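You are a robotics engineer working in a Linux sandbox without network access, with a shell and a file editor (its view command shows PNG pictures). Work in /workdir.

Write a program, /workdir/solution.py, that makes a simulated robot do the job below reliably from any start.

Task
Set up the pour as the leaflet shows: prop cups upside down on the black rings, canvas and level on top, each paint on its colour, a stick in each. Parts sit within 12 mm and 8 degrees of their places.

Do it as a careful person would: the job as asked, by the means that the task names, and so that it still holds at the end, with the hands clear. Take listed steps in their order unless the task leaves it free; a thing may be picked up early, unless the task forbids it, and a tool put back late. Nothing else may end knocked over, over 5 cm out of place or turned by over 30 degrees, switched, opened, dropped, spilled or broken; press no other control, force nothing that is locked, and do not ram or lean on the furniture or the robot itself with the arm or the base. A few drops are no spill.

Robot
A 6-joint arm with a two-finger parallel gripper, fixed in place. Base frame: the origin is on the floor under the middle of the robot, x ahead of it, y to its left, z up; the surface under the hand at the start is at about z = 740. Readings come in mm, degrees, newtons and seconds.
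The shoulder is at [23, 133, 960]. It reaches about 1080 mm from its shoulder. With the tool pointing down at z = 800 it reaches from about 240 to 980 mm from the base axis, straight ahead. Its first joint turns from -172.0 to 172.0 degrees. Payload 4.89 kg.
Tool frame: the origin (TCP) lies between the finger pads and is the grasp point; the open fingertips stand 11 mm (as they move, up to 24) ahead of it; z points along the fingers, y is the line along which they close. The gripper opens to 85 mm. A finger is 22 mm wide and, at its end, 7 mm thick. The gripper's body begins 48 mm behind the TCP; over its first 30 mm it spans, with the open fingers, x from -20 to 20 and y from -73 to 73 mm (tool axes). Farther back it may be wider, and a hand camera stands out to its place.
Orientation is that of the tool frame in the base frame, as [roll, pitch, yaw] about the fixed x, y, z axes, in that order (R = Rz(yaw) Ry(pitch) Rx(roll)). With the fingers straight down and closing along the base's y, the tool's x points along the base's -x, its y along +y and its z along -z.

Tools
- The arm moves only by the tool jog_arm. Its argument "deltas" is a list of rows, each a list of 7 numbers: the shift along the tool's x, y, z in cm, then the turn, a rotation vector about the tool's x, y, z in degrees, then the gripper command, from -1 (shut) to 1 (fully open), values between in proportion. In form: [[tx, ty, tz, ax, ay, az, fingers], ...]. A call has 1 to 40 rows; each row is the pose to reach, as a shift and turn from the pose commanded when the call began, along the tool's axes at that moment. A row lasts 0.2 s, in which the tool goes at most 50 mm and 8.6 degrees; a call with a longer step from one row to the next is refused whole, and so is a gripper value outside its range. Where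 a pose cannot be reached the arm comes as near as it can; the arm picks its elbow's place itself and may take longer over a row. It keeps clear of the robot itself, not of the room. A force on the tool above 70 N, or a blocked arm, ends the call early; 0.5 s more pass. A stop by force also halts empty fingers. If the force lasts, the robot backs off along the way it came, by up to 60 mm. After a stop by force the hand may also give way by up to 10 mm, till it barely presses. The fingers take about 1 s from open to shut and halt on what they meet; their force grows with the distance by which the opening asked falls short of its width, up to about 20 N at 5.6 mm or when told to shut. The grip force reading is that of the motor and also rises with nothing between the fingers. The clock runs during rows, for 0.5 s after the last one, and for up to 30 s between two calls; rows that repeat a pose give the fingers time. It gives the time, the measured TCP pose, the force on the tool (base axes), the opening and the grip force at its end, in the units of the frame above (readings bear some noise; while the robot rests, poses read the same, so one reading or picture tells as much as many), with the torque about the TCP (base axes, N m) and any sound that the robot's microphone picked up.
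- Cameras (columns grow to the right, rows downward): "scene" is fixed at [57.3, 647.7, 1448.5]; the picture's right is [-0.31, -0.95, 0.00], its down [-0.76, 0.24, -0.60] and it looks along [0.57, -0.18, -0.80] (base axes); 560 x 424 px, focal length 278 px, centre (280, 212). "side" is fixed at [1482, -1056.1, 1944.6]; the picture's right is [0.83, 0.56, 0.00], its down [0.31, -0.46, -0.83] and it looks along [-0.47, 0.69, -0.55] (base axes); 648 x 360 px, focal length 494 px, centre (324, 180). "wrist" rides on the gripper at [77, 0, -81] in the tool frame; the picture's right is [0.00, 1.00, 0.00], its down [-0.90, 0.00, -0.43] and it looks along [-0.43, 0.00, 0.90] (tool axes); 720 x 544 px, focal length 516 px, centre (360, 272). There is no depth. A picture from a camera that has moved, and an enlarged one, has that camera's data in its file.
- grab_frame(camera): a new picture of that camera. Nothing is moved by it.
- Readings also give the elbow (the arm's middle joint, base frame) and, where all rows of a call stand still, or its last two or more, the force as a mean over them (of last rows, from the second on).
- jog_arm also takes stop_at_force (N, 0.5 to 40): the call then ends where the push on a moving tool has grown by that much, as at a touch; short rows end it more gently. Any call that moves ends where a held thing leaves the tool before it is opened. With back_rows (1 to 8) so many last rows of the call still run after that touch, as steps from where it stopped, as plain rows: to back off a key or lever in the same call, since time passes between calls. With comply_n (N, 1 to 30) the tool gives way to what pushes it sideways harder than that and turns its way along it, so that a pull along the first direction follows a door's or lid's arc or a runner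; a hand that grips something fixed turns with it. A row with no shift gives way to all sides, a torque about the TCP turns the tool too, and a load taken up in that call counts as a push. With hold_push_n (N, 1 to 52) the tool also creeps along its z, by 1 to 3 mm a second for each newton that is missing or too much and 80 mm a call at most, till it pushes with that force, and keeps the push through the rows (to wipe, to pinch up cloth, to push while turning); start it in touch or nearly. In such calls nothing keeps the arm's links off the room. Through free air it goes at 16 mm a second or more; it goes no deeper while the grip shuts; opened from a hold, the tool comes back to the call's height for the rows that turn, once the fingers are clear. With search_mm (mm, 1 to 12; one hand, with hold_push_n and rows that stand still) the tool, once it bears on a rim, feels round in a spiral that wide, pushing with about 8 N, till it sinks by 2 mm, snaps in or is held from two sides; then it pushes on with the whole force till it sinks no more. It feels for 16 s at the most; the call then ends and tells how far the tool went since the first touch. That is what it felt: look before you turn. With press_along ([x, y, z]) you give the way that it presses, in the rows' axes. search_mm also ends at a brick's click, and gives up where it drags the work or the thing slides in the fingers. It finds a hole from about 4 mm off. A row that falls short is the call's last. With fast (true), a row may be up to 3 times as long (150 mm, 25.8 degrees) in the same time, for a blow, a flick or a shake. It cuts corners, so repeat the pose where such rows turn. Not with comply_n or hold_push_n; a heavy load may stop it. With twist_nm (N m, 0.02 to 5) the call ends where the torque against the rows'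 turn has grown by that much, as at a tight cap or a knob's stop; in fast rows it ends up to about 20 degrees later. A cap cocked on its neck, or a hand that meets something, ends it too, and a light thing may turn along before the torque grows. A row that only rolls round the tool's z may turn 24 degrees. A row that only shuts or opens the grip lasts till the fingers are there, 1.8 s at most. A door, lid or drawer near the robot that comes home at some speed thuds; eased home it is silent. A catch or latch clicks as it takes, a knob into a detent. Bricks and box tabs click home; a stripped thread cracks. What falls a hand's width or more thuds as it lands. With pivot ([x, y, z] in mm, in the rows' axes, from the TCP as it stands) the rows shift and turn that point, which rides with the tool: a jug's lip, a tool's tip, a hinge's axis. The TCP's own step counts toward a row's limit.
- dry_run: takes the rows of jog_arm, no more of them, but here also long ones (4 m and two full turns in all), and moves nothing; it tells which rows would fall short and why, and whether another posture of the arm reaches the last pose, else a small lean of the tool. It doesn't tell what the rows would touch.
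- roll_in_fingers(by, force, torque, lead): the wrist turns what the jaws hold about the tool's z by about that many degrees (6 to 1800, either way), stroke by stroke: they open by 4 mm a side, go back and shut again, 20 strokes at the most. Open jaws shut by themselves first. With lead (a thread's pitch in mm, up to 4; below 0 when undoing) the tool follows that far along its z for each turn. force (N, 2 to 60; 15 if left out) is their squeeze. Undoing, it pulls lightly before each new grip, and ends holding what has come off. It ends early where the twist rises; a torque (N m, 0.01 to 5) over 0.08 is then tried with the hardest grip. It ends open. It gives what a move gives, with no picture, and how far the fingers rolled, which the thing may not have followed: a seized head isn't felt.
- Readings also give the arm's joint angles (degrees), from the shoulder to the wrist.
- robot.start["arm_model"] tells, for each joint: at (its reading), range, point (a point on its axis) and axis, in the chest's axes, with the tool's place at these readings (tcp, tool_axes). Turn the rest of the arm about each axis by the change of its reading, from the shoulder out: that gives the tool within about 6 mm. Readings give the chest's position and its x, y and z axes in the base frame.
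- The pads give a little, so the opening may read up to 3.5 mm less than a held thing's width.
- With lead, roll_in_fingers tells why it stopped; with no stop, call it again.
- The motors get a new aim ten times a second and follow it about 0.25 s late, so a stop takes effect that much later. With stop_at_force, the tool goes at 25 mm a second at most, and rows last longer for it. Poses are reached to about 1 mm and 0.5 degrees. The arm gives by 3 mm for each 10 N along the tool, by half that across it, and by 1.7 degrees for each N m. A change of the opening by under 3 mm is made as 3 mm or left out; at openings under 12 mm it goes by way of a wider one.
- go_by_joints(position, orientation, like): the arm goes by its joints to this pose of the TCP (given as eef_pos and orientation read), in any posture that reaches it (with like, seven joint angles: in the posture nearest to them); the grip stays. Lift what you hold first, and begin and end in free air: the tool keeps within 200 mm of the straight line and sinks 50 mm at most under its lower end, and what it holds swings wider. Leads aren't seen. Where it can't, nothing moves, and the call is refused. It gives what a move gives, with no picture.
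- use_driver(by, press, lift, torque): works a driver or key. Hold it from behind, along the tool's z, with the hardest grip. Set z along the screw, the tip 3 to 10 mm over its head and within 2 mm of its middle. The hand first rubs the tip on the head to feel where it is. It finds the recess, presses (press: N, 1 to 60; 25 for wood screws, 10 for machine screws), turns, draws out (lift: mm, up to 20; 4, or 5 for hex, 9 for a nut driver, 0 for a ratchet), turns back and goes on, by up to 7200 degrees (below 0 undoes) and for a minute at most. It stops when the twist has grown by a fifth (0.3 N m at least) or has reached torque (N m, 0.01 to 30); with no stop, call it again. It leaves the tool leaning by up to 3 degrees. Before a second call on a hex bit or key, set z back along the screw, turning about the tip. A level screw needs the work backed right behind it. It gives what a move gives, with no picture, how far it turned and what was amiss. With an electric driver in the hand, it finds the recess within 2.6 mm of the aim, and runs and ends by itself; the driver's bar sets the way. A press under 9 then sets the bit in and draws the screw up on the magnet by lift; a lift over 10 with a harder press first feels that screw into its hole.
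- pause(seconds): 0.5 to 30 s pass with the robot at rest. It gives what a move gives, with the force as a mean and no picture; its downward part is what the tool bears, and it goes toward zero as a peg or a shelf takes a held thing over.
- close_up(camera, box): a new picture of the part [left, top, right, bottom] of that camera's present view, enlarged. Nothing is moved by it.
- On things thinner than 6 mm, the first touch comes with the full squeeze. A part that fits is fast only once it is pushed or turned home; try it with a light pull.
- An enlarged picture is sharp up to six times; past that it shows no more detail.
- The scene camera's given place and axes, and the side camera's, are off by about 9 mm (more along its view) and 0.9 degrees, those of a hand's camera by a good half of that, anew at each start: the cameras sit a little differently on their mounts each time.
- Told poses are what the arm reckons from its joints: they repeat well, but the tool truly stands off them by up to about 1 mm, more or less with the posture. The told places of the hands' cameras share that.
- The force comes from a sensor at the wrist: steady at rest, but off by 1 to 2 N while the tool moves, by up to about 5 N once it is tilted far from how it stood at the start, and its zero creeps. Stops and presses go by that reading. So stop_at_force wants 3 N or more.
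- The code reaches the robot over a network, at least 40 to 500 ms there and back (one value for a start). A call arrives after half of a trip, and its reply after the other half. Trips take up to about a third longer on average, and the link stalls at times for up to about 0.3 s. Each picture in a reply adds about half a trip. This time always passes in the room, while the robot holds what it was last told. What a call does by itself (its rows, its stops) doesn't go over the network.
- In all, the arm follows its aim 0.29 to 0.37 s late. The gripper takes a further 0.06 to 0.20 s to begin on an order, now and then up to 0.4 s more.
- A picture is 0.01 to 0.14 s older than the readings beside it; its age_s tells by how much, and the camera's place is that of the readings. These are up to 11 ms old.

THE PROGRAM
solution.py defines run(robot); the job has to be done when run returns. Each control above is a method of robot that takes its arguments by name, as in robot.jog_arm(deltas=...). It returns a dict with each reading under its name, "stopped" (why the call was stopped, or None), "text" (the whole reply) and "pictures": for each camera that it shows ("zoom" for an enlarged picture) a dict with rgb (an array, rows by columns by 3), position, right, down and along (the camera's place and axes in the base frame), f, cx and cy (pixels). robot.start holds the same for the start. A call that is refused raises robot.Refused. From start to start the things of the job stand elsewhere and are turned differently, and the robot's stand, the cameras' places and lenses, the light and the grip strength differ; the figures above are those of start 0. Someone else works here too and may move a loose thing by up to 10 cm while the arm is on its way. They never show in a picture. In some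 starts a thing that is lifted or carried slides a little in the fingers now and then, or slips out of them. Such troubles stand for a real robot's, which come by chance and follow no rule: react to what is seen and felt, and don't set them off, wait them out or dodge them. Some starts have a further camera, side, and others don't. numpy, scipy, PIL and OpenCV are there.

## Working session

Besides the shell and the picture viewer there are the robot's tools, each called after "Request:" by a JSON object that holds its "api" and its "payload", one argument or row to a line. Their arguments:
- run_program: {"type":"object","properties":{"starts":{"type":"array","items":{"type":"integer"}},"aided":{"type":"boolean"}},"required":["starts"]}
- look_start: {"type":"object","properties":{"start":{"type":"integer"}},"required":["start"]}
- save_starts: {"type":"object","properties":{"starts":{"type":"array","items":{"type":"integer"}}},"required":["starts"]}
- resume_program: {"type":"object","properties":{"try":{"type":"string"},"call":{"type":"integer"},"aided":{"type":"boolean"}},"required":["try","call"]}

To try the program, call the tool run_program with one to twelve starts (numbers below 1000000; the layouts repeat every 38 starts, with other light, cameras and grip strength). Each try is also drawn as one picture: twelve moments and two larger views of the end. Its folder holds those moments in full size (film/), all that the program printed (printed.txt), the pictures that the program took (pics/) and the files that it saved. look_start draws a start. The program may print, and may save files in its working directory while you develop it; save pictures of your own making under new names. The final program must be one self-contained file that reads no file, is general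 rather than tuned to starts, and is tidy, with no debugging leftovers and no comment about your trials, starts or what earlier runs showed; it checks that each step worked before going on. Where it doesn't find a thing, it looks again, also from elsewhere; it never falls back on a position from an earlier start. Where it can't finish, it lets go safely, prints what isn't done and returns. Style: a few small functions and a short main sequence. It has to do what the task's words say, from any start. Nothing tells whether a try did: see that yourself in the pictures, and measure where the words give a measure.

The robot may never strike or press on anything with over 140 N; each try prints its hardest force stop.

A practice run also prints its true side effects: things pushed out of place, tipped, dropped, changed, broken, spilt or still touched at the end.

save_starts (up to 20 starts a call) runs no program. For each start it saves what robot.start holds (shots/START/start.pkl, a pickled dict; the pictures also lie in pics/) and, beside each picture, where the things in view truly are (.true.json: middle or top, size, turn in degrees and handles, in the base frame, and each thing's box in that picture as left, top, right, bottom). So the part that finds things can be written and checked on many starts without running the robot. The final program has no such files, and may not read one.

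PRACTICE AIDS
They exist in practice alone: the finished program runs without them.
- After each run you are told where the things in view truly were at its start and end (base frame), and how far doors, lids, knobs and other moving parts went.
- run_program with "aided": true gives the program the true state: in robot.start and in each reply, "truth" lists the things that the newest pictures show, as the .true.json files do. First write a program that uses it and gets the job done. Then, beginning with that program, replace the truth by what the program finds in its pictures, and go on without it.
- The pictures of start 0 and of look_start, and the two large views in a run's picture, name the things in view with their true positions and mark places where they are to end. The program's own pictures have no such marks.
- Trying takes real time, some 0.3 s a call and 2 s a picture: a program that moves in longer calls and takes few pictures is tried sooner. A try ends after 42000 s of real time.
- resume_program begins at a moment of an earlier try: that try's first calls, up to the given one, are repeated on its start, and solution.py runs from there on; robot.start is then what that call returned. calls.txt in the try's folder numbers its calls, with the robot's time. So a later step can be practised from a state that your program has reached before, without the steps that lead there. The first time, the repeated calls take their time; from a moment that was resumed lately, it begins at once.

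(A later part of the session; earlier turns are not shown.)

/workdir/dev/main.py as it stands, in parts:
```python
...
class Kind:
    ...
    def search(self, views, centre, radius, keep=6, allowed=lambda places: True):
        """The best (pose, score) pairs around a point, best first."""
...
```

Request:
{"api": "run_program", "payload": {
  "starts": [131,132,133,134,135,136,137,138,139,140,141,142]
}}

```text
start 131: the program ran to its end; ended at 731 s after 306 calls; force stops 0; side effects: none; picture: runs/030_start131/film.png
truly, at the start (base frame, mm): marked pouring tray middle [439.0, 516.0, 746.0], turned -49.0 degrees; empty prop cup middle [445.0, 770.0, 768.0], turned -30.0 degrees; empty prop cup middle [266.0, 810.0, 768.0], turned -44.0 degrees; empty prop cup middle [417.0, 884.0, 768.0], turned -73.0 degrees; empty prop cup middle [309.0, 922.0, 768.0], turned -52.0 degrees; oblong blank canvas middle [153.0, 742.0, 788.0], turned -46.0 degrees; pocket level middle [594.0, 632.0, 754.0], turned -79.0 degrees; pink banded cup middle [675.0, 202.0, 768.0], turned 120.0 degrees; short stir stick middle [801.0, 419.0, 803.0], turned -73.0 degrees; blue banded cup middle [601.0, 275.0, 768.0], turned 91.0 degrees; short stir stick middle [813.0, 381.0, 803.0], turned -73.0 degrees; purple banded cup middle [651.0, 345.0, 768.0], turned 130.0 degrees; short stir stick middle [824.0, 345.0, 803.0], turned 107.0 degrees; teal banded cup middle [779.0, 160.0, 768.0], turned 47.0 degrees; short stir stick middle [836.0, 307.0, 803.0], turned 107.0 degrees
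truly, at the end (base frame, mm): marked pouring tray middle [439.0, 516.0, 746.0], turned -49.0 degrees; empty prop cup middle [372.0, 680.0, 772.0], turned -29.0 degrees; empty prop cup middle [285.0, 607.0, 772.0], turned -60.0 degrees; empty prop cup middle [480.0, 554.0, 772.0], turned -74.0 degrees; empty prop cup middle [393.0, 481.0, 772.0], turned -70.0 degrees; oblong blank canvas middle [385.0, 581.0, 809.0], turned -49.0 degrees; pocket level middle [384.0, 580.0, 831.0], turned -49.0 degrees; pink banded cup middle [532.0, 485.0, 772.0], turned 149.0 degrees; short stir stick middle [466.0, 431.0, 795.0], turned 42.0 degrees; blue banded cup middle [585.0, 426.0, 772.0], turned 62.0 degrees; short stir stick middle [519.0, 370.0, 794.0], turned 41.0 degrees; purple banded cup middle [454.0, 418.0, 772.0], turned 131.0 degrees; short stir stick middle [545.0, 498.0, 795.0], turned 45.0 degrees; teal banded cup middle [506.0, 358.0, 772.0], turned 32.0 degrees; short stir stick middle [597.0, 439.0, 795.0], turned 42.0 degrees
The pour is set up.

start 132: the program ran to its end; ended at 677 s after 307 calls; force stops 0; side effects: none; picture: runs/030_start132/film.png
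truly, at the start (base frame, mm): marked pouring tray middle [544.0, 494.0, 746.0], turned -50.0 degrees; empty prop cup middle [391.0, 737.0, 768.0], turned -39.0 degrees; empty prop cup middle [319.0, 792.0, 768.0], turned -12.0 degrees; empty prop cup middle [452.0, 791.0, 768.0], turned -34.0 degrees; empty prop cup middle [378.0, 869.0, 768.0], turned -31.0 degrees; oblong blank canvas middle [230.0, 691.0, 788.0], turned -45.0 degrees; pocket level middle [852.0, 438.0, 754.0], turned -36.0 degrees; pink banded cup middle [763.0, 82.0, 768.0], turned 133.0 degrees; short stir stick middle [790.0, 338.0, 803.0], turned -32.0 degrees; blue banded cup middle [714.0, 148.0, 768.0], turned 51.0 degrees; short stir stick middle [824.0, 317.0, 803.0], turned -32.0 degrees; purple banded cup middle [955.0, 212.0, 768.0], turned -5.0 degrees; short stir stick middle [855.0, 297.0, 803.0], turned 148.0 degrees; teal banded cup middle [761.0, 237.0, 768.0], turned 138.0 degrees; short stir stick middle [889.0, 276.0, 803.0], turned 148.0 degrees
truly, at the end (base frame, mm): marked pouring tray middle [544.0, 494.0, 746.0], turned -50.0 degrees; empty prop cup middle [391.0, 585.0, 772.0], turned -39.0 degrees; empty prop cup middle [478.0, 659.0, 772.0], turned -13.0 degrees; empty prop cup middle [499.0, 459.0, 772.0], turned -34.0 degrees; empty prop cup middle [586.0, 533.0, 772.0], turned -30.0 degrees; oblong blank canvas middle [491.0, 559.0, 809.0], turned -48.0 degrees; pocket level middle [486.0, 560.0, 831.0], turned 130.0 degrees; pink banded cup middle [638.0, 463.0, 772.0], turned 163.0 degrees; short stir stick middle [572.0, 408.0, 794.0], turned 42.0 degrees; blue banded cup middle [691.0, 402.0, 772.0], turned 21.0 degrees; short stir stick middle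 [625.0, 346.0, 795.0], turned 38.0 degrees; purple banded cup middle [558.0, 396.0, 772.0], turned 55.0 degrees; short stir stick middle [650.0, 476.0, 794.0], turned 43.0 degrees; teal banded cup middle [612.0, 334.0, 772.0], turned 108.0 degrees; short stir stick middle [704.0, 415.0, 795.0], turned 42.0 degrees; stick holder middle [841.0, 306.0, 758.0], turned -32.0 degrees
The pour is set up.

start 133: the program ran to its end; ended at 700 s after 304 calls; force stops 0; side effects: none; picture: runs/030_start133/film.png
truly, at the start (base frame, mm): marked pouring tray middle [432.0, 459.0, 746.0], turned -47.0 degrees; empty prop cup middle [289.0, 698.0, 768.0], turned -38.0 degrees; empty prop cup middle [227.0, 768.0, 768.0], turned -38.0 degrees; empty prop cup middle [413.0, 757.0, 768.0], turned -60.0 degrees; empty prop cup middle [330.0, 872.0, 768.0], turned -46.0 degrees; oblong blank canvas middle [151.0, 632.0, 788.0], turned -38.0 degrees; pocket level middle [501.0, 677.0, 754.0], turned -79.0 degrees; pink banded cup middle [687.0, 160.0, 768.0], turned -5.0 degrees; short stir stick middle [713.0, 350.0, 803.0], turned -66.0 degrees; blue banded cup middle [610.0, 236.0, 768.0], turned 67.0 degrees; short stir stick middle [730.0, 314.0, 803.0], turned -66.0 degrees; purple banded cup middle [645.0, 41.0, 768.0], turned 10.0 degrees; short stir stick middle [745.0, 280.0, 803.0], turned 114.0 degrees; teal banded cup middle [845.0, 383.0, 768.0], turned 108.0 degrees; short stir stick middle [762.0, 244.0, 803.0], turned 114.0 degrees; stick holder middle [738.0, 297.0, 758.0], turned -66.0 degrees
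truly, at the end (base frame, mm): marked pouring tray middle [432.0, 459.0, 746.0], turned -47.0 degrees; empty prop cup middle [276.0, 542.0, 772.0], turned -39.0 degrees; empty prop cup middle [359.0, 620.0, 772.0], turned -52.0 degrees; empty prop cup middle [389.0, 422.0, 772.0], turned -60.0 degrees; empty prop cup middle [473.0, 500.0, 772.0], turned -45.0 degrees; oblong blank canvas middle [374.0, 522.0, 809.0], turned -46.0 degrees; pocket level middle [375.0, 521.0, 831.0], turned -47.0 degrees; pink banded cup middle [531.0, 433.0, 772.0], turned -12.0 degrees; short stir stick middle [465.0, 373.0, 795.0], turned 45.0 degrees; blue banded cup middle [583.0, 376.0, 772.0], turned 22.0 degrees; short stir stick middle [523.0, 316.0, 794.0], turned 42.0 degrees; purple banded cup middle [452.0, 361.0, 772.0], turned 43.0 degrees; short stir stick middle [544.0, 445.0, 795.0], turned 43.0 degrees; teal banded cup middle [509.0, 305.0, 772.0], turned 78.0 degrees; short stir stick middle [595.0, 388.0, 795.0], turned 45.0 degrees; stick holder middle [740.0, 292.0, 758.0], turned -66.0 degrees
The pour is set up.

start 134: the program ran to its end; ended at 694 s after 326 calls; force stops 0; side effects: none; picture: runs/030_start134/film.png
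truly, at the start (base frame, mm): marked pouring tray middle [444.0, 496.0, 746.0], turned -50.0 degrees; empty prop cup middle [323.0, 763.0, 768.0], turned -43.0 degrees; empty prop cup middle [231.0, 854.0, 768.0], turned -46.0 degrees; empty prop cup middle [414.0, 799.0, 768.0], turned -55.0 degrees; empty prop cup middle [410.0, 966.0, 768.0], turned -71.0 degrees; oblong blank canvas middle [168.0, 677.0, 788.0], turned -72.0 degrees; pocket level middle [638.0, 638.0, 754.0], turned 143.0 degrees; pink banded cup middle [899.0, 372.0, 768.0], turned 50.0 degrees; short stir stick middle [739.0, 394.0, 803.0], turned -48.0 degrees; blue banded cup middle [789.0, 182.0, 768.0], turned -164.0 degrees; short stir stick middle [766.0, 364.0, 803.0], turned -48.0 degrees; purple banded cup middle [810.0, 450.0, 768.0], turned 168.0 degrees; short stir stick middle [790.0, 337.0, 803.0], turned 132.0 degrees; teal banded cup middle [576.0, 233.0, 768.0], turned -82.0 degrees; short stir stick middle [817.0, 307.0, 803.0], turned 132.0 degrees; canvas rest block middle [168.0, 677.0, 760.0], turned -72.0 degrees
truly, at the end (base frame, mm): marked pouring tray middle [444.0, 496.0, 746.0], turned -50.0 degrees; empty prop cup middle [294.0, 589.0, 772.0], turned -14.0 degrees; empty prop cup middle [381.0, 661.0, 772.0], turned -61.0 degrees; empty prop cup middle [399.0, 461.0, 772.0], turned -71.0 degrees; empty prop cup middle [486.0, 534.0, 772.0], turned -70.0 degrees; oblong blank canvas middle [392.0, 560.0, 809.0], turned -49.0 degrees; pocket level middle [390.0, 562.0, 831.0], turned -50.0 degrees; pink banded cup middle [539.0, 464.0, 772.0], turned 50.0 degrees; short stir stick middle [473.0, 408.0, 795.0], turned 37.0 degrees; blue banded cup middle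 [589.0, 403.0, 772.0], turned 167.0 degrees; short stir stick middle [524.0, 348.0, 795.0], turned 39.0 degrees; purple banded cup middle [458.0, 398.0, 772.0], turned 168.0 degrees; short stir stick middle [552.0, 476.0, 795.0], turned 39.0 degrees; teal banded cup middle [510.0, 337.0, 772.0], turned -111.0 degrees; short stir stick middle [603.0, 414.0, 795.0], turned 38.0 degrees
The pour is set up.

start 135: the program ran to its end; ended at 708 s after 310 calls; force stops 0; side effects: none; picture: runs/030_start135/film.png
truly, at the start (base frame, mm): marked pouring tray middle [522.0, 403.0, 746.0], turned -44.0 degrees; empty prop cup middle [352.0, 640.0, 768.0], turned -45.0 degrees; empty prop cup middle [304.0, 714.0, 768.0], turned -45.0 degrees; empty prop cup middle [424.0, 711.0, 768.0], turned -41.0 degrees; empty prop cup middle [388.0, 806.0, 768.0], turned -69.0 degrees; oblong blank canvas middle [242.0, 556.0, 788.0], turned -40.0 degrees; pocket level middle [460.0, 229.0, 754.0], turned 142.0 degrees; pink banded cup middle [818.0, 234.0, 768.0], turned 53.0 degrees; short stir stick middle [720.0, 125.0, 803.0], turned -18.0 degrees; blue banded cup middle [714.0, 19.0, 768.0], turned -46.0 degrees; short stir stick middle [758.0, 113.0, 803.0], turned -18.0 degrees; purple banded cup middle [821.0, 441.0, 768.0], turned -24.0 degrees; short stir stick middle [793.0, 102.0, 803.0], turned 162.0 degrees; teal banded cup middle [853.0, -21.0, 768.0], turned -102.0 degrees; short stir stick middle [831.0, 90.0, 803.0], turned 162.0 degrees
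truly, at the end (base frame, mm): marked pouring tray middle [522.0, 403.0, 746.0], turned -44.0 degrees; empty prop cup middle [361.0, 477.0, 772.0], turned -75.0 degrees; empty prop cup middle [441.0, 559.0, 772.0], turned -59.0 degrees; empty prop cup middle [482.0, 362.0, 772.0], turned -41.0 degrees; empty prop cup middle [561.0, 445.0, 772.0], turned -83.0 degrees; oblong blank canvas middle [464.0, 463.0, 809.0], turned -44.0 degrees; pocket level middle [460.0, 463.0, 831.0], turned 137.0 degrees; pink banded cup middle [620.0, 381.0, 772.0], turned 53.0 degrees; short stir stick middle [560.0, 318.0, 794.0], turned 45.0 degrees; blue banded cup middle [677.0, 323.0, 772.0], turned -50.0 degrees; short stir stick middle [619.0, 263.0, 795.0], turned 44.0 degrees; purple banded cup middle [547.0, 306.0, 772.0], turned 31.0 degrees; short stir stick middle [634.0, 394.0, 794.0], turned 45.0 degrees; teal banded cup middle [605.0, 252.0, 772.0], turned -102.0 degrees; short stir stick middle [690.0, 336.0, 795.0], turned 45.0 degrees; stick holder middle [777.0, 107.0, 758.0], turned -18.0 degrees
The pour is set up.

start 136: the program ran to its end; ended at 669 s after 328 calls; force stops 0; side effects: none; picture: runs/030_start136/film.png
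truly, at the start (base frame, mm): marked pouring tray middle [468.0, 476.0, 746.0], turned -43.0 degrees; empty prop cup middle [322.0, 729.0, 768.0], turned -42.0 degrees; empty prop cup middle [219.0, 822.0, 768.0], turned -43.0 degrees; empty prop cup middle [464.0, 725.0, 768.0], turned -36.0 degrees; empty prop cup middle [413.0, 879.0, 768.0], turned -74.0 degrees; oblong blank canvas middle [162.0, 692.0, 788.0], turned -51.0 degrees; pocket level middle [574.0, 645.0, 754.0], turned 179.0 degrees; pink banded cup middle [735.0, 187.0, 768.0], turned -102.0 degrees; blue banded cup middle [906.0, 212.0, 768.0], turned -63.0 degrees; purple banded cup middle [587.0, 211.0, 768.0], turned -50.0 degrees; teal banded cup middle [757.0, 439.0, 768.0], turned 25.0 degrees
truly, at the end (base frame, mm): marked pouring tray middle [468.0, 476.0, 746.0], turned -43.0 degrees; empty prop cup middle [307.0, 549.0, 772.0], turned -41.0 degrees; empty prop cup middle [385.0, 632.0, 772.0], turned -28.0 degrees; empty prop cup middle [430.0, 436.0, 772.0], turned -52.0 degrees; empty prop cup middle [507.0, 518.0, 772.0], turned -89.0 degrees; oblong blank canvas middle [407.0, 534.0, 809.0], turned -43.0 degrees; pocket level middle [406.0, 533.0, 831.0], turned -43.0 degrees; pink banded cup middle [566.0, 454.0, 772.0], turned -87.0 degrees; short stir stick middle [508.0, 391.0, 795.0], turned 47.0 degrees; blue banded cup middle [625.0, 399.0, 772.0], turned -76.0 degrees; short stir stick middle [565.0, 336.0, 795.0], turned 45.0 degrees; purple banded cup middle [495.0, 378.0, 772.0], turned -64.0 degrees; short stir stick middle [580.0, 466.0, 795.0], turned 44.0 degrees; teal banded cup middle [552.0, 324.0, 772.0], turned -12.0 degrees; short stir stick middle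 [637.0, 413.0, 795.0], turned 49.0 degrees; stick holder middle [777.0, 288.0, 758.0], turned -46.0 degrees
The pour is set up.

start 137: the program ran to its end; ended at 745 s after 306 calls; force stops 0; side effects: none; picture: runs/030_start137/film.png
truly, at the start (base frame, mm): marked pouring tray middle [517.0, 433.0, 746.0], turned -46.0 degrees; empty prop cup middle [366.0, 670.0, 768.0], turned -57.0 degrees; empty prop cup middle [294.0, 757.0, 768.0], turned -57.0 degrees; empty prop cup middle [535.0, 681.0, 768.0], turned -17.0 degrees; empty prop cup middle [328.0, 844.0, 768.0], turned -39.0 degrees; oblong blank canvas middle [248.0, 587.0, 788.0], turned -54.0 degrees; pocket level middle [851.0, 391.0, 754.0], turned 177.0 degrees; pink banded cup middle [954.0, 151.0, 768.0], turned -178.0 degrees; short stir stick middle [770.0, 295.0, 803.0], turned -34.0 degrees; blue banded cup middle [618.0, 166.0, 768.0], turned 52.0 degrees; short stir stick middle [803.0, 273.0, 803.0], turned -34.0 degrees; purple banded cup middle [688.0, 212.0, 768.0], turned -42.0 degrees; short stir stick middle [834.0, 253.0, 803.0], turned 146.0 degrees; teal banded cup middle [861.0, 95.0, 768.0], turned 87.0 degrees; short stir stick middle [867.0, 231.0, 803.0], turned 146.0 degrees
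truly, at the end (base frame, mm): marked pouring tray middle [517.0, 433.0, 746.0], turned -46.0 degrees; empty prop cup middle [359.0, 516.0, 772.0], turned -12.0 degrees; empty prop cup middle [441.0, 594.0, 772.0], turned -72.0 degrees; empty prop cup middle [474.0, 395.0, 772.0], turned -33.0 degrees; empty prop cup middle [556.0, 474.0, 772.0], turned -56.0 degrees; oblong blank canvas middle [460.0, 493.0, 809.0], turned -46.0 degrees; pocket level middle [454.0, 496.0, 831.0], turned -46.0 degrees; pink banded cup middle [614.0, 409.0, 772.0], turned -148.0 degrees; short stir stick middle [550.0, 348.0, 795.0], turned 41.0 degrees; blue banded cup middle [668.0, 351.0, 772.0], turned 32.0 degrees; short stir stick middle [606.0, 290.0, 795.0], turned 44.0 degrees; purple banded cup middle [537.0, 336.0, 772.0], turned -27.0 degrees; short stir stick middle [627.0, 421.0, 794.0], turned 43.0 degrees; teal banded cup middle [594.0, 277.0, 772.0], turned 74.0 degrees; short stir stick middle [681.0, 364.0, 794.0], turned 43.0 degrees; stick holder middle [819.0, 262.0, 758.0], turned -34.0 degrees
The pour is set up.

start 138: the program ran to its end; ended at 649 s after 307 calls; force stops 0; side effects: none; picture: runs/030_start138/film.png
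truly, at the start (base frame, mm): marked pouring tray middle [490.0, 483.0, 746.0], turned -44.0 degrees; empty prop cup middle [324.0, 734.0, 768.0], turned -33.0 degrees; empty prop cup middle [222.0, 810.0, 768.0], turned -77.0 degrees; empty prop cup middle [421.0, 787.0, 768.0], turned -31.0 degrees; empty prop cup middle [395.0, 917.0, 768.0], turned -28.0 degrees; oblong blank canvas middle [186.0, 644.0, 788.0], turned -48.0 degrees; pocket level middle [723.0, 488.0, 754.0], turned -35.0 degrees; pink banded cup middle [700.0, 201.0, 768.0], turned -53.0 degrees; short stir stick middle [711.0, 320.0, 803.0], turned -44.0 degrees; blue banded cup middle [891.0, 388.0, 768.0], turned 147.0 degrees; short stir stick middle [740.0, 293.0, 803.0], turned -44.0 degrees; purple banded cup middle [935.0, 277.0, 768.0], turned 10.0 degrees; short stir stick middle [767.0, 267.0, 803.0], turned 136.0 degrees; teal banded cup middle [863.0, 144.0, 768.0], turned 161.0 degrees; short stir stick middle [796.0, 240.0, 803.0], turned 136.0 degrees; canvas rest block middle [186.0, 644.0, 760.0], turned -48.0 degrees
truly, at the end (base frame, mm): marked pouring tray middle [490.0, 483.0, 746.0], turned -44.0 degrees; empty prop cup middle [329.0, 560.0, 772.0], turned -49.0 degrees; empty prop cup middle [407.0, 642.0, 772.0], turned -108.0 degrees; empty prop cup middle [447.0, 444.0, 772.0], turned -46.0 degrees; empty prop cup middle [527.0, 526.0, 772.0], turned -43.0 degrees; oblong blank canvas middle [429.0, 543.0, 809.0], turned -44.0 degrees; pocket level middle [427.0, 545.0, 831.0], turned 136.0 degrees; pink banded cup middle [586.0, 462.0, 772.0], turned -38.0 degrees; short stir stick middle [525.0, 402.0, 795.0], turned 49.0 degrees; blue banded cup middle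 [644.0, 407.0, 772.0], turned 117.0 degrees; short stir stick middle [583.0, 345.0, 795.0], turned 49.0 degrees; purple banded cup middle [514.0, 388.0, 772.0], turned 71.0 degrees; short stir stick middle [598.0, 476.0, 795.0], turned 46.0 degrees; teal banded cup middle [571.0, 331.0, 772.0], turned 155.0 degrees; short stir stick middle [655.0, 422.0, 794.0], turned 48.0 degrees; stick holder middle [755.0, 278.0, 758.0], turned -44.0 degrees
The pour is set up.

start 139: the program ran to its end; ended at 719 s after 308 calls; force stops 0; side effects: none; picture: runs/030_start139/film.png
truly, at the start (base frame, mm): marked pouring tray middle [409.0, 458.0, 746.0], turned -38.0 degrees; empty prop cup middle [233.0, 696.0, 768.0], turned -51.0 degrees; empty prop cup middle [169.0, 753.0, 768.0], turned -57.0 degrees; empty prop cup middle [278.0, 771.0, 768.0], turned -28.0 degrees; empty prop cup middle [218.0, 864.0, 768.0], turned -46.0 degrees; oblong blank canvas middle [122.0, 589.0, 788.0], turned -52.0 degrees; pocket level middle [769.0, 444.0, 754.0], turned -113.0 degrees; pink banded cup middle [508.0, 120.0, 768.0], turned -46.0 degrees; short stir stick middle [650.0, 302.0, 803.0], turned -45.0 degrees; blue banded cup middle [641.0, 123.0, 768.0], turned -98.0 degrees; short stir stick middle [678.0, 273.0, 803.0], turned -45.0 degrees; purple banded cup middle [785.0, 317.0, 768.0], turned -42.0 degrees; short stir stick middle [704.0, 247.0, 803.0], turned 135.0 degrees; teal banded cup middle [803.0, 110.0, 768.0], turned -103.0 degrees; short stir stick middle [732.0, 219.0, 803.0], turned 135.0 degrees; canvas rest block middle [122.0, 589.0, 760.0], turned -52.0 degrees
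truly, at the end (base frame, mm): marked pouring tray middle [409.0, 458.0, 746.0], turned -38.0 degrees; empty prop cup middle [242.0, 517.0, 772.0], turned -52.0 degrees; empty prop cup middle [313.0, 607.0, 772.0], turned -72.0 degrees; empty prop cup middle [374.0, 414.0, 772.0], turned -43.0 degrees; empty prop cup middle [444.0, 502.0, 772.0], turned -61.0 degrees; oblong blank canvas middle [346.0, 509.0, 809.0], turned -38.0 degrees; pocket level middle [341.0, 509.0, 831.0], turned -39.0 degrees; pink banded cup middle [509.0, 444.0, 772.0], turned -31.0 degrees; short stir stick middle [457.0, 376.0, 795.0], turned 52.0 degrees; blue banded cup middle [572.0, 394.0, 772.0], turned -115.0 degrees; short stir stick middle [517.0, 327.0, 795.0], turned 52.0 degrees; purple banded cup middle [445.0, 362.0, 772.0], turned -52.0 degrees; short stir stick middle [521.0, 458.0, 795.0], turned 50.0 degrees; teal banded cup middle [506.0, 313.0, 772.0], turned -101.0 degrees; short stir stick middle [584.0, 408.0, 795.0], turned 52.0 degrees; stick holder middle [691.0, 260.0, 758.0], turned -45.0 degrees
The pour is set up.

start 140: the program ran to its end; ended at 688 s after 309 calls; force stops 0; side effects: none; picture: runs/030_start140/film.png
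truly, at the start (base frame, mm): marked pouring tray middle [443.0, 351.0, 746.0], turned -44.0 degrees; empty prop cup middle [437.0, 641.0, 768.0], turned -27.0 degrees; empty prop cup middle [240.0, 702.0, 768.0], turned -51.0 degrees; empty prop cup middle [400.0, 734.0, 768.0], turned -23.0 degrees; empty prop cup middle [287.0, 805.0, 768.0], turned -68.0 degrees; oblong blank canvas middle [139.0, 606.0, 788.0], turned -51.0 degrees; pocket level middle [591.0, 522.0, 754.0], turned 105.0 degrees; pink banded cup middle [685.0, -32.0, 768.0], turned -120.0 degrees; blue banded cup middle [595.0, 63.0, 768.0], turned -176.0 degrees; purple banded cup middle [691.0, 382.0, 768.0], turned -113.0 degrees; teal banded cup middle [875.0, 89.0, 768.0], turned -159.0 degrees; canvas rest block middle [139.0, 606.0, 760.0], turned -51.0 degrees
truly, at the end (base frame, mm): marked pouring tray middle [443.0, 351.0, 746.0], turned -44.0 degrees; empty prop cup middle [360.0, 509.0, 772.0], turned -28.0 degrees; empty prop cup middle [280.0, 426.0, 772.0], turned -65.0 degrees; empty prop cup middle [402.0, 312.0, 772.0], turned -38.0 degrees; empty prop cup middle [479.0, 395.0, 772.0], turned -83.0 degrees; oblong blank canvas middle [383.0, 408.0, 809.0], turned -42.0 degrees; pocket level middle [383.0, 410.0, 831.0], turned 136.0 degrees; pink banded cup middle [540.0, 331.0, 772.0], turned -91.0 degrees; short stir stick middle [478.0, 271.0, 794.0], turned 49.0 degrees; blue banded cup middle [597.0, 276.0, 772.0], turned 170.0 degrees; short stir stick middle [539.0, 214.0, 794.0], turned 46.0 degrees; purple banded cup middle [467.0, 257.0, 772.0], turned -114.0 degrees; short stir stick middle [553.0, 345.0, 794.0], turned 45.0 degrees; teal banded cup middle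 [526.0, 201.0, 772.0], turned -174.0 degrees; short stir stick middle [608.0, 290.0, 794.0], turned 48.0 degrees; stick holder middle [733.0, 189.0, 758.0], turned -34.0 degrees
The pour is set up.

start 141: the program ran to its end; ended at 705 s after 307 calls; force stops 0; side effects: none; picture: runs/030_start141/film.png
truly, at the start (base frame, mm): marked pouring tray middle [552.0, 418.0, 746.0], turned -40.0 degrees; empty prop cup middle [409.0, 653.0, 768.0], turned -56.0 degrees; empty prop cup middle [338.0, 742.0, 768.0], turned -42.0 degrees; empty prop cup middle [479.0, 747.0, 768.0], turned -72.0 degrees; empty prop cup middle [583.0, 802.0, 768.0], turned -39.0 degrees; oblong blank canvas middle [279.0, 579.0, 788.0], turned -58.0 degrees; pocket level middle [575.0, 696.0, 754.0], turned -42.0 degrees; pink banded cup middle [740.0, 62.0, 768.0], turned 164.0 degrees; short stir stick middle [911.0, 306.0, 803.0], turned -70.0 degrees; blue banded cup middle [677.0, 160.0, 768.0], turned -59.0 degrees; short stir stick middle [924.0, 268.0, 803.0], turned -70.0 degrees; purple banded cup middle [855.0, 32.0, 768.0], turned 7.0 degrees; short stir stick middle [937.0, 234.0, 803.0], turned 110.0 degrees; teal banded cup middle [783.0, 234.0, 768.0], turned -69.0 degrees; short stir stick middle [950.0, 196.0, 803.0], turned 110.0 degrees; stick holder middle [931.0, 251.0, 758.0], turned -70.0 degrees
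truly, at the end (base frame, mm): marked pouring tray middle [552.0, 418.0, 746.0], turned -40.0 degrees; empty prop cup middle [387.0, 482.0, 772.0], turned -40.0 degrees; empty prop cup middle [460.0, 569.0, 772.0], turned -56.0 degrees; empty prop cup middle [516.0, 375.0, 772.0], turned -87.0 degrees; empty prop cup middle [588.0, 463.0, 772.0], turned -54.0 degrees; oblong blank canvas middle [489.0, 471.0, 809.0], turned -39.0 degrees; pocket level middle [487.0, 470.0, 831.0], turned 141.0 degrees; pink banded cup middle [651.0, 402.0, 772.0], turned 178.0 degrees; short stir stick middle [596.0, 337.0, 795.0], turned 48.0 degrees; blue banded cup middle [713.0, 351.0, 772.0], turned -72.0 degrees; short stir stick middle [659.0, 285.0, 795.0], turned 47.0 degrees; purple banded cup middle [585.0, 323.0, 772.0], turned 21.0 degrees; short stir stick middle [663.0, 415.0, 795.0], turned 49.0 degrees; teal banded cup middle [647.0, 272.0, 772.0], turned -84.0 degrees; short stir stick middle [725.0, 365.0, 795.0], turned 49.0 degrees
The pour is set up.

start 142: the program ran to its end; ended at 760 s after 307 calls; force stops 0; side effects: none; picture: runs/030_start142/film.png
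truly, at the start (base frame, mm): marked pouring tray middle [564.0, 409.0, 746.0], turned 137.0 degrees; empty prop cup middle [406.0, 671.0, 768.0], turned -39.0 degrees; empty prop cup middle [318.0, 718.0, 768.0], turned -42.0 degrees; empty prop cup middle [607.0, 768.0, 768.0], turned -20.0 degrees; empty prop cup middle [455.0, 783.0, 768.0], turned -80.0 degrees; oblong blank canvas middle [271.0, 565.0, 788.0], turned -49.0 degrees; pocket level middle [752.0, 492.0, 754.0], turned -51.0 degrees; pink banded cup middle [811.0, 109.0, 768.0], turned -14.0 degrees; blue banded cup middle [724.0, 149.0, 768.0], turned 121.0 degrees; purple banded cup middle [897.0, 59.0, 768.0], turned 148.0 degrees; teal banded cup middle [978.0, 126.0, 768.0], turned 26.0 degrees
truly, at the end (base frame, mm): marked pouring tray middle [564.0, 409.0, 746.0], turned 137.0 degrees; empty prop cup middle [527.0, 365.0, 772.0], turned -54.0 degrees; empty prop cup middle [605.0, 448.0, 772.0], turned -71.0 degrees; empty prop cup middle [726.0, 336.0, 772.0], turned -35.0 degrees; empty prop cup middle [648.0, 252.0, 772.0], turned -96.0 degrees; oblong blank canvas middle [628.0, 352.0, 809.0], turned -42.0 degrees; pocket level middle [628.0, 351.0, 831.0], turned -43.0 degrees; pink banded cup middle [466.0, 428.0, 772.0], turned 16.0 degrees; short stir stick middle [525.0, 491.0, 795.0], turned -134.0 degrees; blue banded cup middle [409.0, 481.0, 772.0], turned -165.0 degrees; short stir stick middle [468.0, 544.0, 795.0], turned -132.0 degrees; purple banded cup middle [537.0, 504.0, 772.0], turned 177.0 degrees; short stir stick middle [455.0, 414.0, 794.0], turned -131.0 degrees; teal banded cup middle [480.0, 557.0, 772.0], turned 100.0 degrees; short stir stick middle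 [397.0, 468.0, 795.0], turned -131.0 degrees; canvas rest block middle [271.0, 565.0, 760.0], turned -49.0 degrees
The pour is set up.
```

```bash
cd /workdir && python dev/sum.py 030; grep FINAL runs/030*/log.txt | cut -c10-
```

```text
030_start131 n 306 takes 21  | 276 STOP add_stick/stand_stick g9.9/34.7 
030_start132 n 307 takes 21  | 295 STOP add_stick/stand_stick g10.0/30.1 
030_start133 n 304 takes 21  | 256 STOP add_stick/stand_stick g10.0/29.1 
030_start134 n 326 takes 23  | 200 STOP put/travel g47.6/0.0; 207 paint cup d60.6 s0.57 
030_start135 n 310 takes 21  | 216 STOP put/travel g48.8/2.4; 244 STOP add_stick/stand_stick g10.0/28.2 
030_start136 n 328 takes 23  | 39 STOP put/move g45.1/2.3; 180 STOP put/travel g48.3/1.8; 190 paint cup d17.1 s0.59; 262 STOP add_stick/stand_stick g10.0/40.5; 280 STOP add_stick/stand_stick g10.0/40.5; 298 STOP add_stick/stand_stick g10.0/41.0 | low 27:pro.36
030_start137 n 306 takes 21  | 240 STOP add_stick/stand_stick g9.9/22.3; 294 STOP add_stick/stand_stick g9.9/21.9 
030_start138 n 307 takes 21  | 241 STOP add_stick/stand_stick g10.0/24.7 
030_start139 n 308 takes 21  | 242 STOP add_stick/stand_stick g10.0/43.9; 278 STOP add_stick/stand_stick g10.0/44.1; 296 STOP add_stick/stand_stick g10.0/43.9 
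030_start140 n 309 takes 21  |  
030_start141 n 307 takes 21  | 241 STOP add_stick/stand_stick g9.9/32.9; 259 STOP add_stick/stand_stick g9.9/32.4; 277 STOP add_stick/stand_stick g9.9/32.7; 295 STOP add_stick/stand_stick g9.9/32.8 
030_start142 n 307 takes 21  | 241 STOP add_stick/stand_stick g10.1/29.6; 259 STOP add_stick/stand_stick g10.1/29.5; 277 STOP add_stick/stand_stick g10.1/29.2; 295 STOP add_stick/stand_stick g10.1/30.3 
start131/log.txt:  FINAL stirrers [0.80 0.73 0.67 0.77] off [1.4 0.6 1.5 0.3 2.2 1.0 1.5 1.2 0.9 1.8]
start132/log.txt:  FINAL stirrers [0.79 0.70 0.63 0.74] off [1.1 1.1 1.6 0.7 2.6 3.4 1.6 0.6 1.1 0.4]
start133/log.txt:  FINAL stirrers [0.80 0.68 0.62 0.72] off [1.1 1.3 0.3 1.0 0.5 1.0 1.5 1.8 3.2 0.4]
start134/log.txt:  FINAL stirrers [0.80 0.69 0.59 0.72] off [0.7 0.5 0.4 0.5 3.1 0.4 0.3 0.9 0.3 0.9]
start135/log.txt:  FINAL stirrers [0.80 0.70 0.63 0.75] off [0.8 1.7 1.8 1.4 3.4 0.8 1.9 0.5 1.4 4.2]
start136/log.txt:  FINAL stirrers [0.80 0.73 0.64 0.74] off [1.9 1.3 2.3 1.8 1.2 1.1 2.6 0.9 1.8 2.1]
start137/log.txt:  FINAL stirrers [0.80 0.72 0.65 0.75] off [1.1 1.2 0.8 1.0 2.3 5.1 1.4 0.1 1.6 2.1]
start138/log.txt:  FINAL stirrers [0.80 0.65 0.59 0.70] off [0.9 1.4 1.9 0.9 0.7 2.4 0.6 1.2 1.1 1.5]
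start139/log.txt:  FINAL stirrers [0.78 0.71 0.64 0.75] off [0.5 1.2 1.8 2.1 3.3 2.0 2.3 1.6 1.8 1.8]
start140/log.txt:  FINAL stirrers [0.80 0.70 0.59 0.72] off [1.4 1.2 0.5 1.2 2.8 2.1 1.5 0.8 0.6 1.4]
start141/log.txt:  FINAL stirrers [0.80 0.69 0.61 0.72] off [1.0 0.8 1.8 1.4 2.2 1.9 0.3 0.9 1.3 0.8]
start142/log.txt:  FINAL stirrers [0.51 0.58 0.76 0.80] off [0.5 1.2 0.7 0.3 1.8 1.6 1.0 2.2 0.3 2.5]
```

View /workdir/runs/030_start142/film.png

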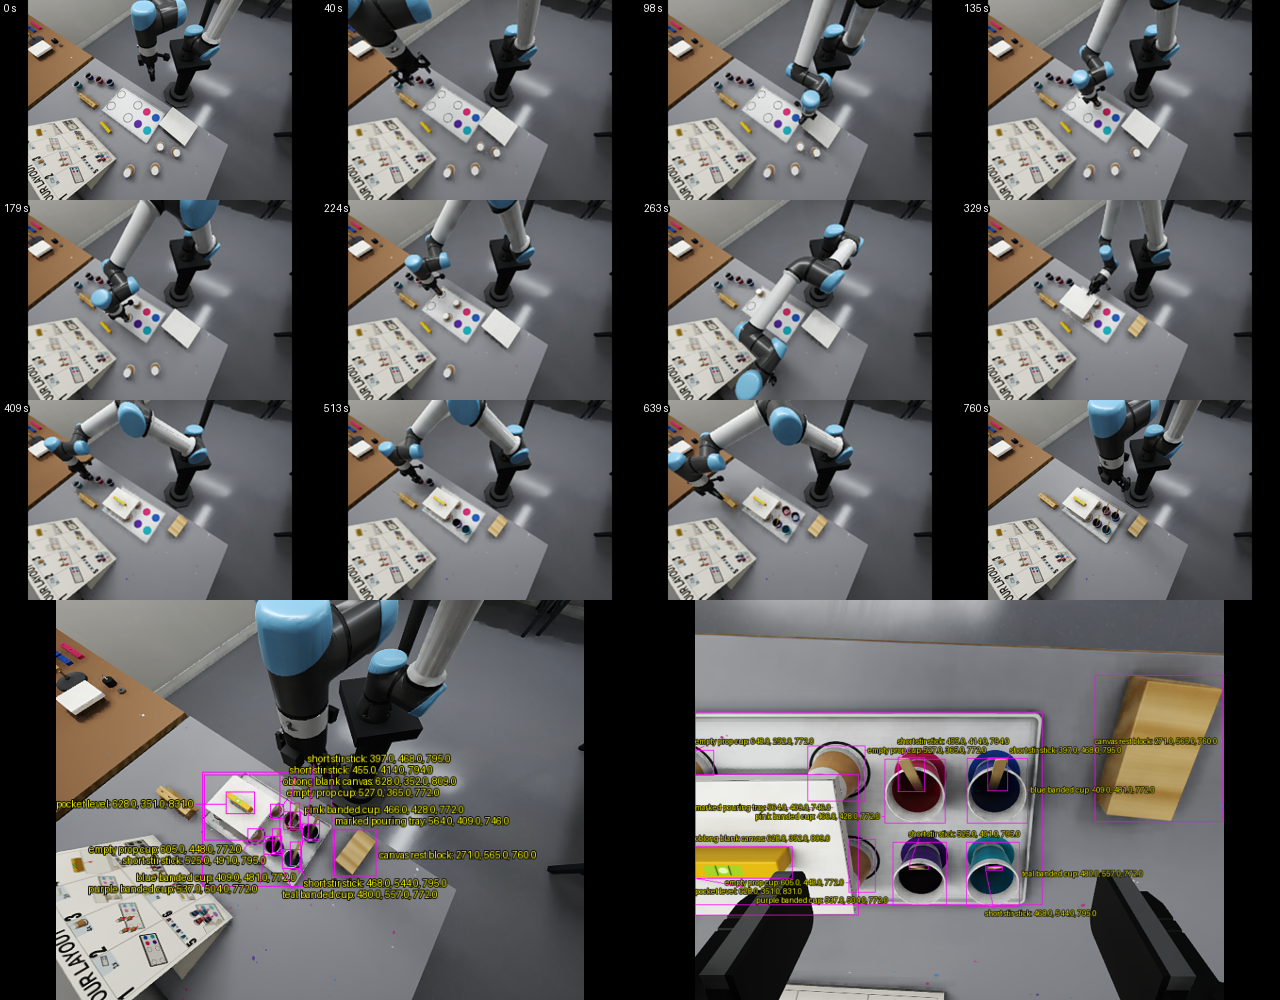

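```bash
cd /workdir && f(){ awk -v a=$2 -v b=$3 '/^[0-9]+ /{n=$1} n>=a&&n<=b' runs/030_start$1/log.txt | grep -v pau0 | cut -c1-190; }; f 134 199 208 | grep -v "saw.*d[0-2]\."; echo; f 136 178 191 | grep -v "saw.*d[0-2]\."; echo; f 135 215 220; echo; f 136 38 41; echo; f 142 238 243; grep -h "STOP" runs/030*/log.txt | sed 's/.*STOP://' | sed 's/row [0-9]*/row N/' | sort | uniq -c
```

```text
200 t462 jog25 put/travel [766 477 803] [-180 8 172] F [1.0 0.3 -0.4] g47.6/0.0 STOP:stopped in row 12: the held thing left the tool; the commanded pose is 
201 t464 jog1 put/let_go/grip [766 477 803] [-180 8 172] F [1.3 0.3 -0.2] g68.7/0.1  
204 t467 jog4 put/let_go/move [765 476 843] [-180 8 172] F [0.4 0.0 -0.8] g68.7/0.0  
205 t471 jog12 put/hover/travel [765 477 830] [-180 0 -155] F [0.4 0.3 0.3] g68.7/0.1  
206 t472 jog2 put/hover/move [765 477 830] [-180 0 -155] F [0.5 0.2 0.2] g68.7/0.1  
207 PIC put/hover/look
    saw paint cup [824.8 463.3 740.0 0.0] d60.6 s0.57 JUMP
208 t475 jog8 put/hover/travel [826 464 829] [180 -0 -155] F [-0.4 -0.2 -0.3] g68.7/0.1  

180 t408 jog17 put/travel [674 389 816] [180 0 -166] F [0.6 -0.7 -0.3] g48.3/1.8 STOP:stopped in row 8: the held thing left the tool; the commanded pose is  
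181 t410 jog9 put/travel [553 323 816] [180 0 -178] F [0.3 -0.3 -0.1] g48.3/1.8  
182 t411 jog2 put/move [553 323 808] [180 0 -178] F [0.2 -0.2 0.4] g48.3/1.8  
183 t414 jog12 put/move [554 324 793] [180 0 -178] F [-0.1 -0.4 1.0] g48.1/1.7  
184 t416 jog1 put/let_go/grip [554 324 793] [180 0 -178] F [-0.2 -0.5 0.2] g68.0/0.1  
187 t419 jog4 put/let_go/move [553 323 833] [180 0 -178] F [0.1 -0.4 -0.3] g68.0/0.1  
188 t421 jog5 put/hover/travel [554 324 834] [-180 0 -178] F [-0.2 -0.8 -0.3] g68.0/0.1  
189 t422 jog2 put/hover/move [553 322 834] [-180 0 -178] F [0.1 -0.9 0.0] g68.0/0.0  
190 PIC put/hover/look
    saw paint cup [569.0 329.5 744.0 316.8] d17.1 s0.59 JUMP
191 t425 jog7 put/hover/travel [568 330 834] [-180 -0 -164] F [0.0 -0.3 -0.6] g68.0/0.2  

216 t531 jog24 put/travel [601 207 863] [-180 0 -179] F [0.6 -0.8 0.3] g48.8/2.4 STOP:stopped in row 15: the held thing left the tool; the commanded pose is 
217 t534 jog10 put/travel [678 327 816] [-180 0 -179] F [0.5 0.1 0.2] g48.8/2.1  
218 t535 jog2 put/move [678 327 808] [-180 0 -179] F [0.2 -0.3 0.3] g48.8/2.5  
219 t538 jog12 put/move [678 327 793] [-180 0 -179] F [0.3 -0.5 2.0] g48.8/2.8  
220 t540 jog1 put/let_go/grip [678 327 792] [-180 0 -179] F [0.1 -0.6 0.0] g68.8/0.1  

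38 t124 jog2 put/move [308 547 798] [180 -0 -118] F [-0.4 -0.4 0.1] g45.1/2.4  
39 t127 jog12 put/move [307 547 782] [180 -0 -118] F [0.1 -0.3 -0.3] g45.1/2.3 STOP:stopped in row 12: the held thing left the tool; the commanded pose is 
40 t128 jog1 put/move [308 548 782] [180 -0 -118] F [-0.2 0.1 -0.2] g45.1/2.4  
41 t129 jog1 put/let_go/grip [308 548 782] [180 -0 -118] F [-0.5 0.0 0.0] g68.0/0.1  

238 t614 jog25 add_stick/stand_stick/travel [545 511 927] [-180 8 -133] F [0.6 -0.1 0.1] g10.1/29.5  
239 t616 jog6 add_stick/stand_stick [543 511 874] [180 8 -133] F [0.6 -0.7 0.6] g10.1/29.5  
240 t618 jog5 add_stick/stand_stick [518 483 858] [-180 28 -133] F [0.4 -0.5 0.4] g10.1/29.7  
241 t620 jog7 add_stick/stand_stick [518 482 854] [180 28 -133] F [0.6 -0.6 1.3] g10.1/29.6 STOP:stopped in row 7: the force on the tool changed by as much as was aske row's line 
242 t622 jog1 add_stick/stand_stick/grip [518 482 854] [180 28 -133] F [0.8 -0.3 0.4] g30.0/0.0  
     47 stopped in row N: the force on the tool changed by as much as was ask row's line 
     21 stopped in row N: the force on the tool changed by as much as was aske row's line 
     26 stopped in row N: the held thing left the tool; the commanded pose is 
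      4 stopped in row N: the held thing left the tool; the commanded pose is  
```

```bash
cd /workdir && for d in runs/01[5-9]* runs/02[0-7]* runs/030*; do [ -f $d/log.txt ] && grep -H "left the tool" $d/log.txt | grep -v -E "/grip|put/move|DROP" | sed 's/runs.//; s/.log.txt//; s/STOP.*row \([0-9]*\).*/row \1/; s/F \[[^]]*\]//' ; done | cut -c1-150 | tail -50; echo; cat runs/02[45]*/log.txt runs/030*/log.txt | grep "left the tool" | awk '{print $4}' | sort | uniq -c
```

```text
018_start38:   ! 335.1 stopped in row 1: the held thing left the tool; the commanded pose is now the measured one None [-0.8, -0.5, 1.4]
018_start39:   ! 339.0 stopped in row 1: the held thing left the tool; the commanded pose is now the measured one None [0.4, 0.4, 0.9]
018_start45:   ! 332.9 stopped in row 9: the held thing left the tool; the commanded pose is now the measured one None [-0.9, 0.0, 1.4]
018_start46:   ! 87.4 stopped in row 12: the held thing left the tool; the commanded pose is now the measured one thud [0.0, 0.0, 0.1]
018_start46:   ! 133.5 stopped in row 1: the held thing left the tool; the commanded pose is now the measured one None [-0.4, -0.4, 0.6]
018_start46:   ! 245.0 stopped in row 1: the held thing left the tool; the commanded pose is now the measured one None [-0.4, -0.7, 1.2]
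018_start46:   ! 274.2 stopped in row 1: the held thing left the tool; the commanded pose is now the measured one None [0.3, -0.2, 1.1]
018_start46:   ! 333.2 stopped in row 1: the held thing left the tool; the commanded pose is now the measured one None [0.2, -0.2, 0.3]
018_start54:   ! 147.2 stopped in row 1: the held thing left the tool; the commanded pose is now the measured one None [0.1, -1.0, 0.3]
018_start54:   ! 340.0 stopped in row 1: the held thing left the tool; the commanded pose is now the measured one None [0.0, -0.9, 0.8]
018_start58:   ! 106.8 stopped in row 1: the held thing left the tool; the commanded pose is now the measured one None [0.5, -0.1, -0.8]
018_start66:   ! 80.6 stopped in row 1: the held thing left the tool; the commanded pose is now the measured one None [-0.1, 0.7, 0.6]
018_start66:   ! 137.1 stopped in row 1: the held thing left the tool; the commanded pose is now the measured one None [-0.4, 0.2, 1.8]
018_start66:   ! 280.7 stopped in row 1: the held thing left the tool; the commanded pose is now the measured one None [-1.1, 0.4, 0.2]
018_start66:   ! 351.8 stopped in row 10: the held thing left the tool; the commanded pose is now the measured one None [-0.2, 0.0, 1.9]
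018_start69:   ! 83.4 stopped in row 1: the held thing left the tool; the commanded pose is now the measured one None [0.0, 0.1, 0.2]
018_start69:   ! 116.9 stopped in row 1: the held thing left the tool; the commanded pose is now the measured one None [0.1, -0.1, -0.5]
018_start69:   ! 289.5 stopped in row 1: the held thing left the tool; the commanded pose is now the measured one None [0.4, -0.1, 0.6]
018_start71:   ! 246.4 stopped in row 10: the held thing left the tool; the commanded pose is now the measured one None [-1.0, -0.2, 4.2]
020_start3:   ! 11.7 stopped in row 1: the held thing left the tool; the commanded pose is now the measured one None [-0.4, 0.4, 0.9]
020_start3:   ! 67.3 stopped in row 1: the held thing left the tool; the commanded pose is now the measured one None [-0.8, 0.6, 0.1]
020_start3:   ! 304.6 stopped in row 1: the held thing left the tool; the commanded pose is now the measured one None [-0.3, -0.1, -0.4]
020_start46:   ! 24.1 stopped in row 1: the held thing left the tool; the commanded pose is now the measured one None [0.2, -0.6, 0.2]
020_start46:   ! 169.4 stopped in row 4: the held thing left the tool; the commanded pose is now the measured one None [0.5, -0.6, 0.9]
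020_start46:   ! 247.3 stopped in row 1: the held thing left the tool; the commanded pose is now the measured one None [0.8, 0.0, 0.4]
020_start46:   ! 283.3 stopped in row 1: the held thing left the tool; the commanded pose is now the measured one None [-0.4, -0.3, 0.7]
020_start46:   ! 297.0 stopped in row 1: the held thing left the tool; the commanded pose is now the measured one None [0.4, -0.5, 0.3]
020_start46:   ! 336.6 stopped in row 1: the held thing left the tool; the commanded pose is now the measured one None [0.4, -0.3, 1.6]
020_start46:   ! 363.5 stopped in row 1: the held thing left the tool; the commanded pose is now the measured one None [-0.1, 0.3, 1.2]
020_start8:   ! 13.0 stopped in row 1: the held thing left the tool; the commanded pose is now the measured one None [0.2, -0.5, 0.2]
020_start8:   ! 178.3 stopped in row 1: the held thing left the tool; the commanded pose is now the measured one None [0.1, 0.1, 0.7]
020_start8:   ! 215.4 stopped in row 1: the held thing left the tool; the commanded pose is now the measured one None [-0.2, 0.7, 0.6]
020_start8:   ! 326.2 stopped in row 1: the held thing left the tool; the commanded pose is now the measured one None [0.2, 0.7, 0.2]
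024_start104:73 t181 jog36 put/travel [455 784 790] [180 0 -133]  g45.1/1.7 row 1
024_start109:91 t223 jog26 put/travel [414 948 789] [180 24 -119]  g45.2/1.6 row 1
024_start113:36 t115 jog12 put/travel [338 541 805] [180 0 -119]  g44.5/0.0 row 10
025_start122:158 t352 jog28 put/travel [798 270 807] [-180 0 -154]  g48.6/2.0 row 1
025_start123:172 t378 jog20 put/travel [674 196 816] [-180 0 179]  g48.5/0.1 row 14
030_start134:200 t462 jog25 put/travel [766 477 803] [-180 8 172]  g47.6/0.0 row 12
030_start135:216 t531 jog24 put/travel [601 207 863] [-180 0 -179]  g48.8/2.4 row 15
030_start136:180 t408 jog17 put/travel [674 389 816] [180 0 -166]  g48.3/1.8 row 8

      5 put/move
     49 put/take/grip
      8 put/travel
```

```bash
cd /workdir && python - <<'E'
import glob,re,numpy as np
for d in sorted(glob.glob('runs/02[45]*')+glob.glob('runs/030*')):
    L=[l for l in open(d+'/log.txt') if re.search(r'jog\d+ \S*stand_stick ',l)]
    o=[]
    for i in range(2,len(L),3):
        v=lambda l,k:np.array(re.findall(r'\[([^]]*)\]',l)[k].split(),float)
        o.append('%3d/%3d%s f%.1f'%(v(L[i-1],0)[2],v(L[i],0)[2],'S' if 'STOP' in L[i] else ' ',v(L[i-1],2)[2]-v(L[i-2],2)[2]))
    print(d[5:],' | '.join(o))
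E
```

```text
024_start102 858/853  f-0.4 | 858/853  f-1.6 | 859/854S f-1.0 | 858/853  f-0.5
024_start103 858/854  f1.1 | 858/854  f1.3 | 859/854S f0.2 | 858/854  f0.9
024_start104 858/854S f-1.8 | 858/852S f-1.7 | 858/853S f-1.7 | 858/853S f-1.7
024_start105 859/854  f-1.0 | 858/854  f-0.3 | 859/854  f-0.7 | 859/853  f0.0
024_start106 859/853  f-0.3 | 859/853  f-0.5 | 859/854  f0.5 | 859/854S f-0.2
024_start107 858/853  f-0.5 | 859/853  f-0.7 | 858/853  f0.1 | 858/853  f-0.8
024_start108 859/854S f0.3 | 858/854S f0.3 | 859/853  f0.7 | 859/852  f0.1
024_start109 859/855S f-0.3 | 858/854S f-0.2 | 858/854  f-0.3 | 858/854S f-0.8
024_start110 859/854S f0.2 | 859/854S f-0.2 | 859/854S f0.0 | 859/854  f-0.4
024_start111 859/853  f0.7 | 858/854  f0.5 | 858/854  f0.7 | 859/854S f0.4
024_start112 858/853  f-0.6 | 859/853  f-0.7 | 858/853  f-0.7 | 859/853  f-0.2
024_start113 
025_start113 859/855S f0.5 | 859/855S f-1.4 | 858/855S f-0.8 | 859/855S f-0.5
025_start114 859/854S f-0.2 | 859/853  f0.8 | 859/854S f0.7 | 859/853S f-0.2
025_start115 859/854S f-1.0 | 858/854S f-1.3 | 858/853  f-0.6 | 858/853  f0.0
025_start116 859/854S f-1.2 | 858/854  f-0.2 | 859/854S f-0.4 | 859/854  f-0.4
025_start117 858/854S f-0.5 | 859/854  f-0.6 | 859/854  f-0.4 | 858/853  f-0.7
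025_start118 858/854S f-1.9 | 859/854S f0.0 | 859/854  f0.0 | 858/854  f-1.5
025_start119 860/853S f-0.1 | 859/853  f0.0 | 858/853  f0.2 | 859/854S f0.2
025_start120 859/854  f2.2 | 858/853  f1.5 | 858/853  f1.1 | 859/853  f0.3
025_start121 859/854S f0.3 | 859/854S f-0.1 | 859/853  f0.1 | 859/853  f0.6
025_start122 859/855S f-0.6 | 858/854S f-0.9 | 859/854S f-0.2 | 859/854S f-0.4
025_start123 859/853  f-1.6 | 858/854  f-1.2 | 859/853  f-0.8 | 858/853  f-1.3
025_start124 859/854S f0.0 | 859/854  f-0.1 | 859/853  f-0.4 | 859/855S f-0.5
030_start131 859/853  f-0.5 | 859/854  f-0.1 | 859/854S f0.1 | 860/854  f-0.1
030_start132 859/853  f0.8 | 859/854  f0.6 | 859/854  f0.1 | 858/853S f0.6
030_start133 858/854  f-0.6 | 859/853S f-0.9 | 858/853  f0.3 | 859/853  f-0.5
030_start134 860/854  f0.1 | 859/854  f-0.2 | 859/854  f0.6 | 858/853  f-0.6
030_start135 858/854S f1.4 | 859/853  f0.9 | 858/853  f0.8 | 859/854  f1.5
030_start136 858/854S f-0.5 | 859/854S f-1.1 | 859/854S f0.3 | 859/854  f-0.2
030_start137 859/854S f0.1 | 859/854  f1.2 | 858/853  f1.0 | 859/854S f0.1
030_start138 859/855S f0.4 | 858/853  f0.2 | 858/853  f-0.3 | 859/853  f0.3
030_start139 858/854S f-0.6 | 859/854  f-0.2 | 860/854S f-0.5 | 859/855S f-0.1
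030_start140 858/853  f0.0 | 859/854  f-0.9 | 860/853  f-0.6 | 858/853  f-0.2
030_start141 859/854S f-0.7 | 859/855S f-0.9 | 859/854S f-0.9 | 859/854S f-0.8
030_start142 858/854S f-0.2 | 857/854S f-0.3 | 858/855S f0.0 | 858/853S f-0.3
```

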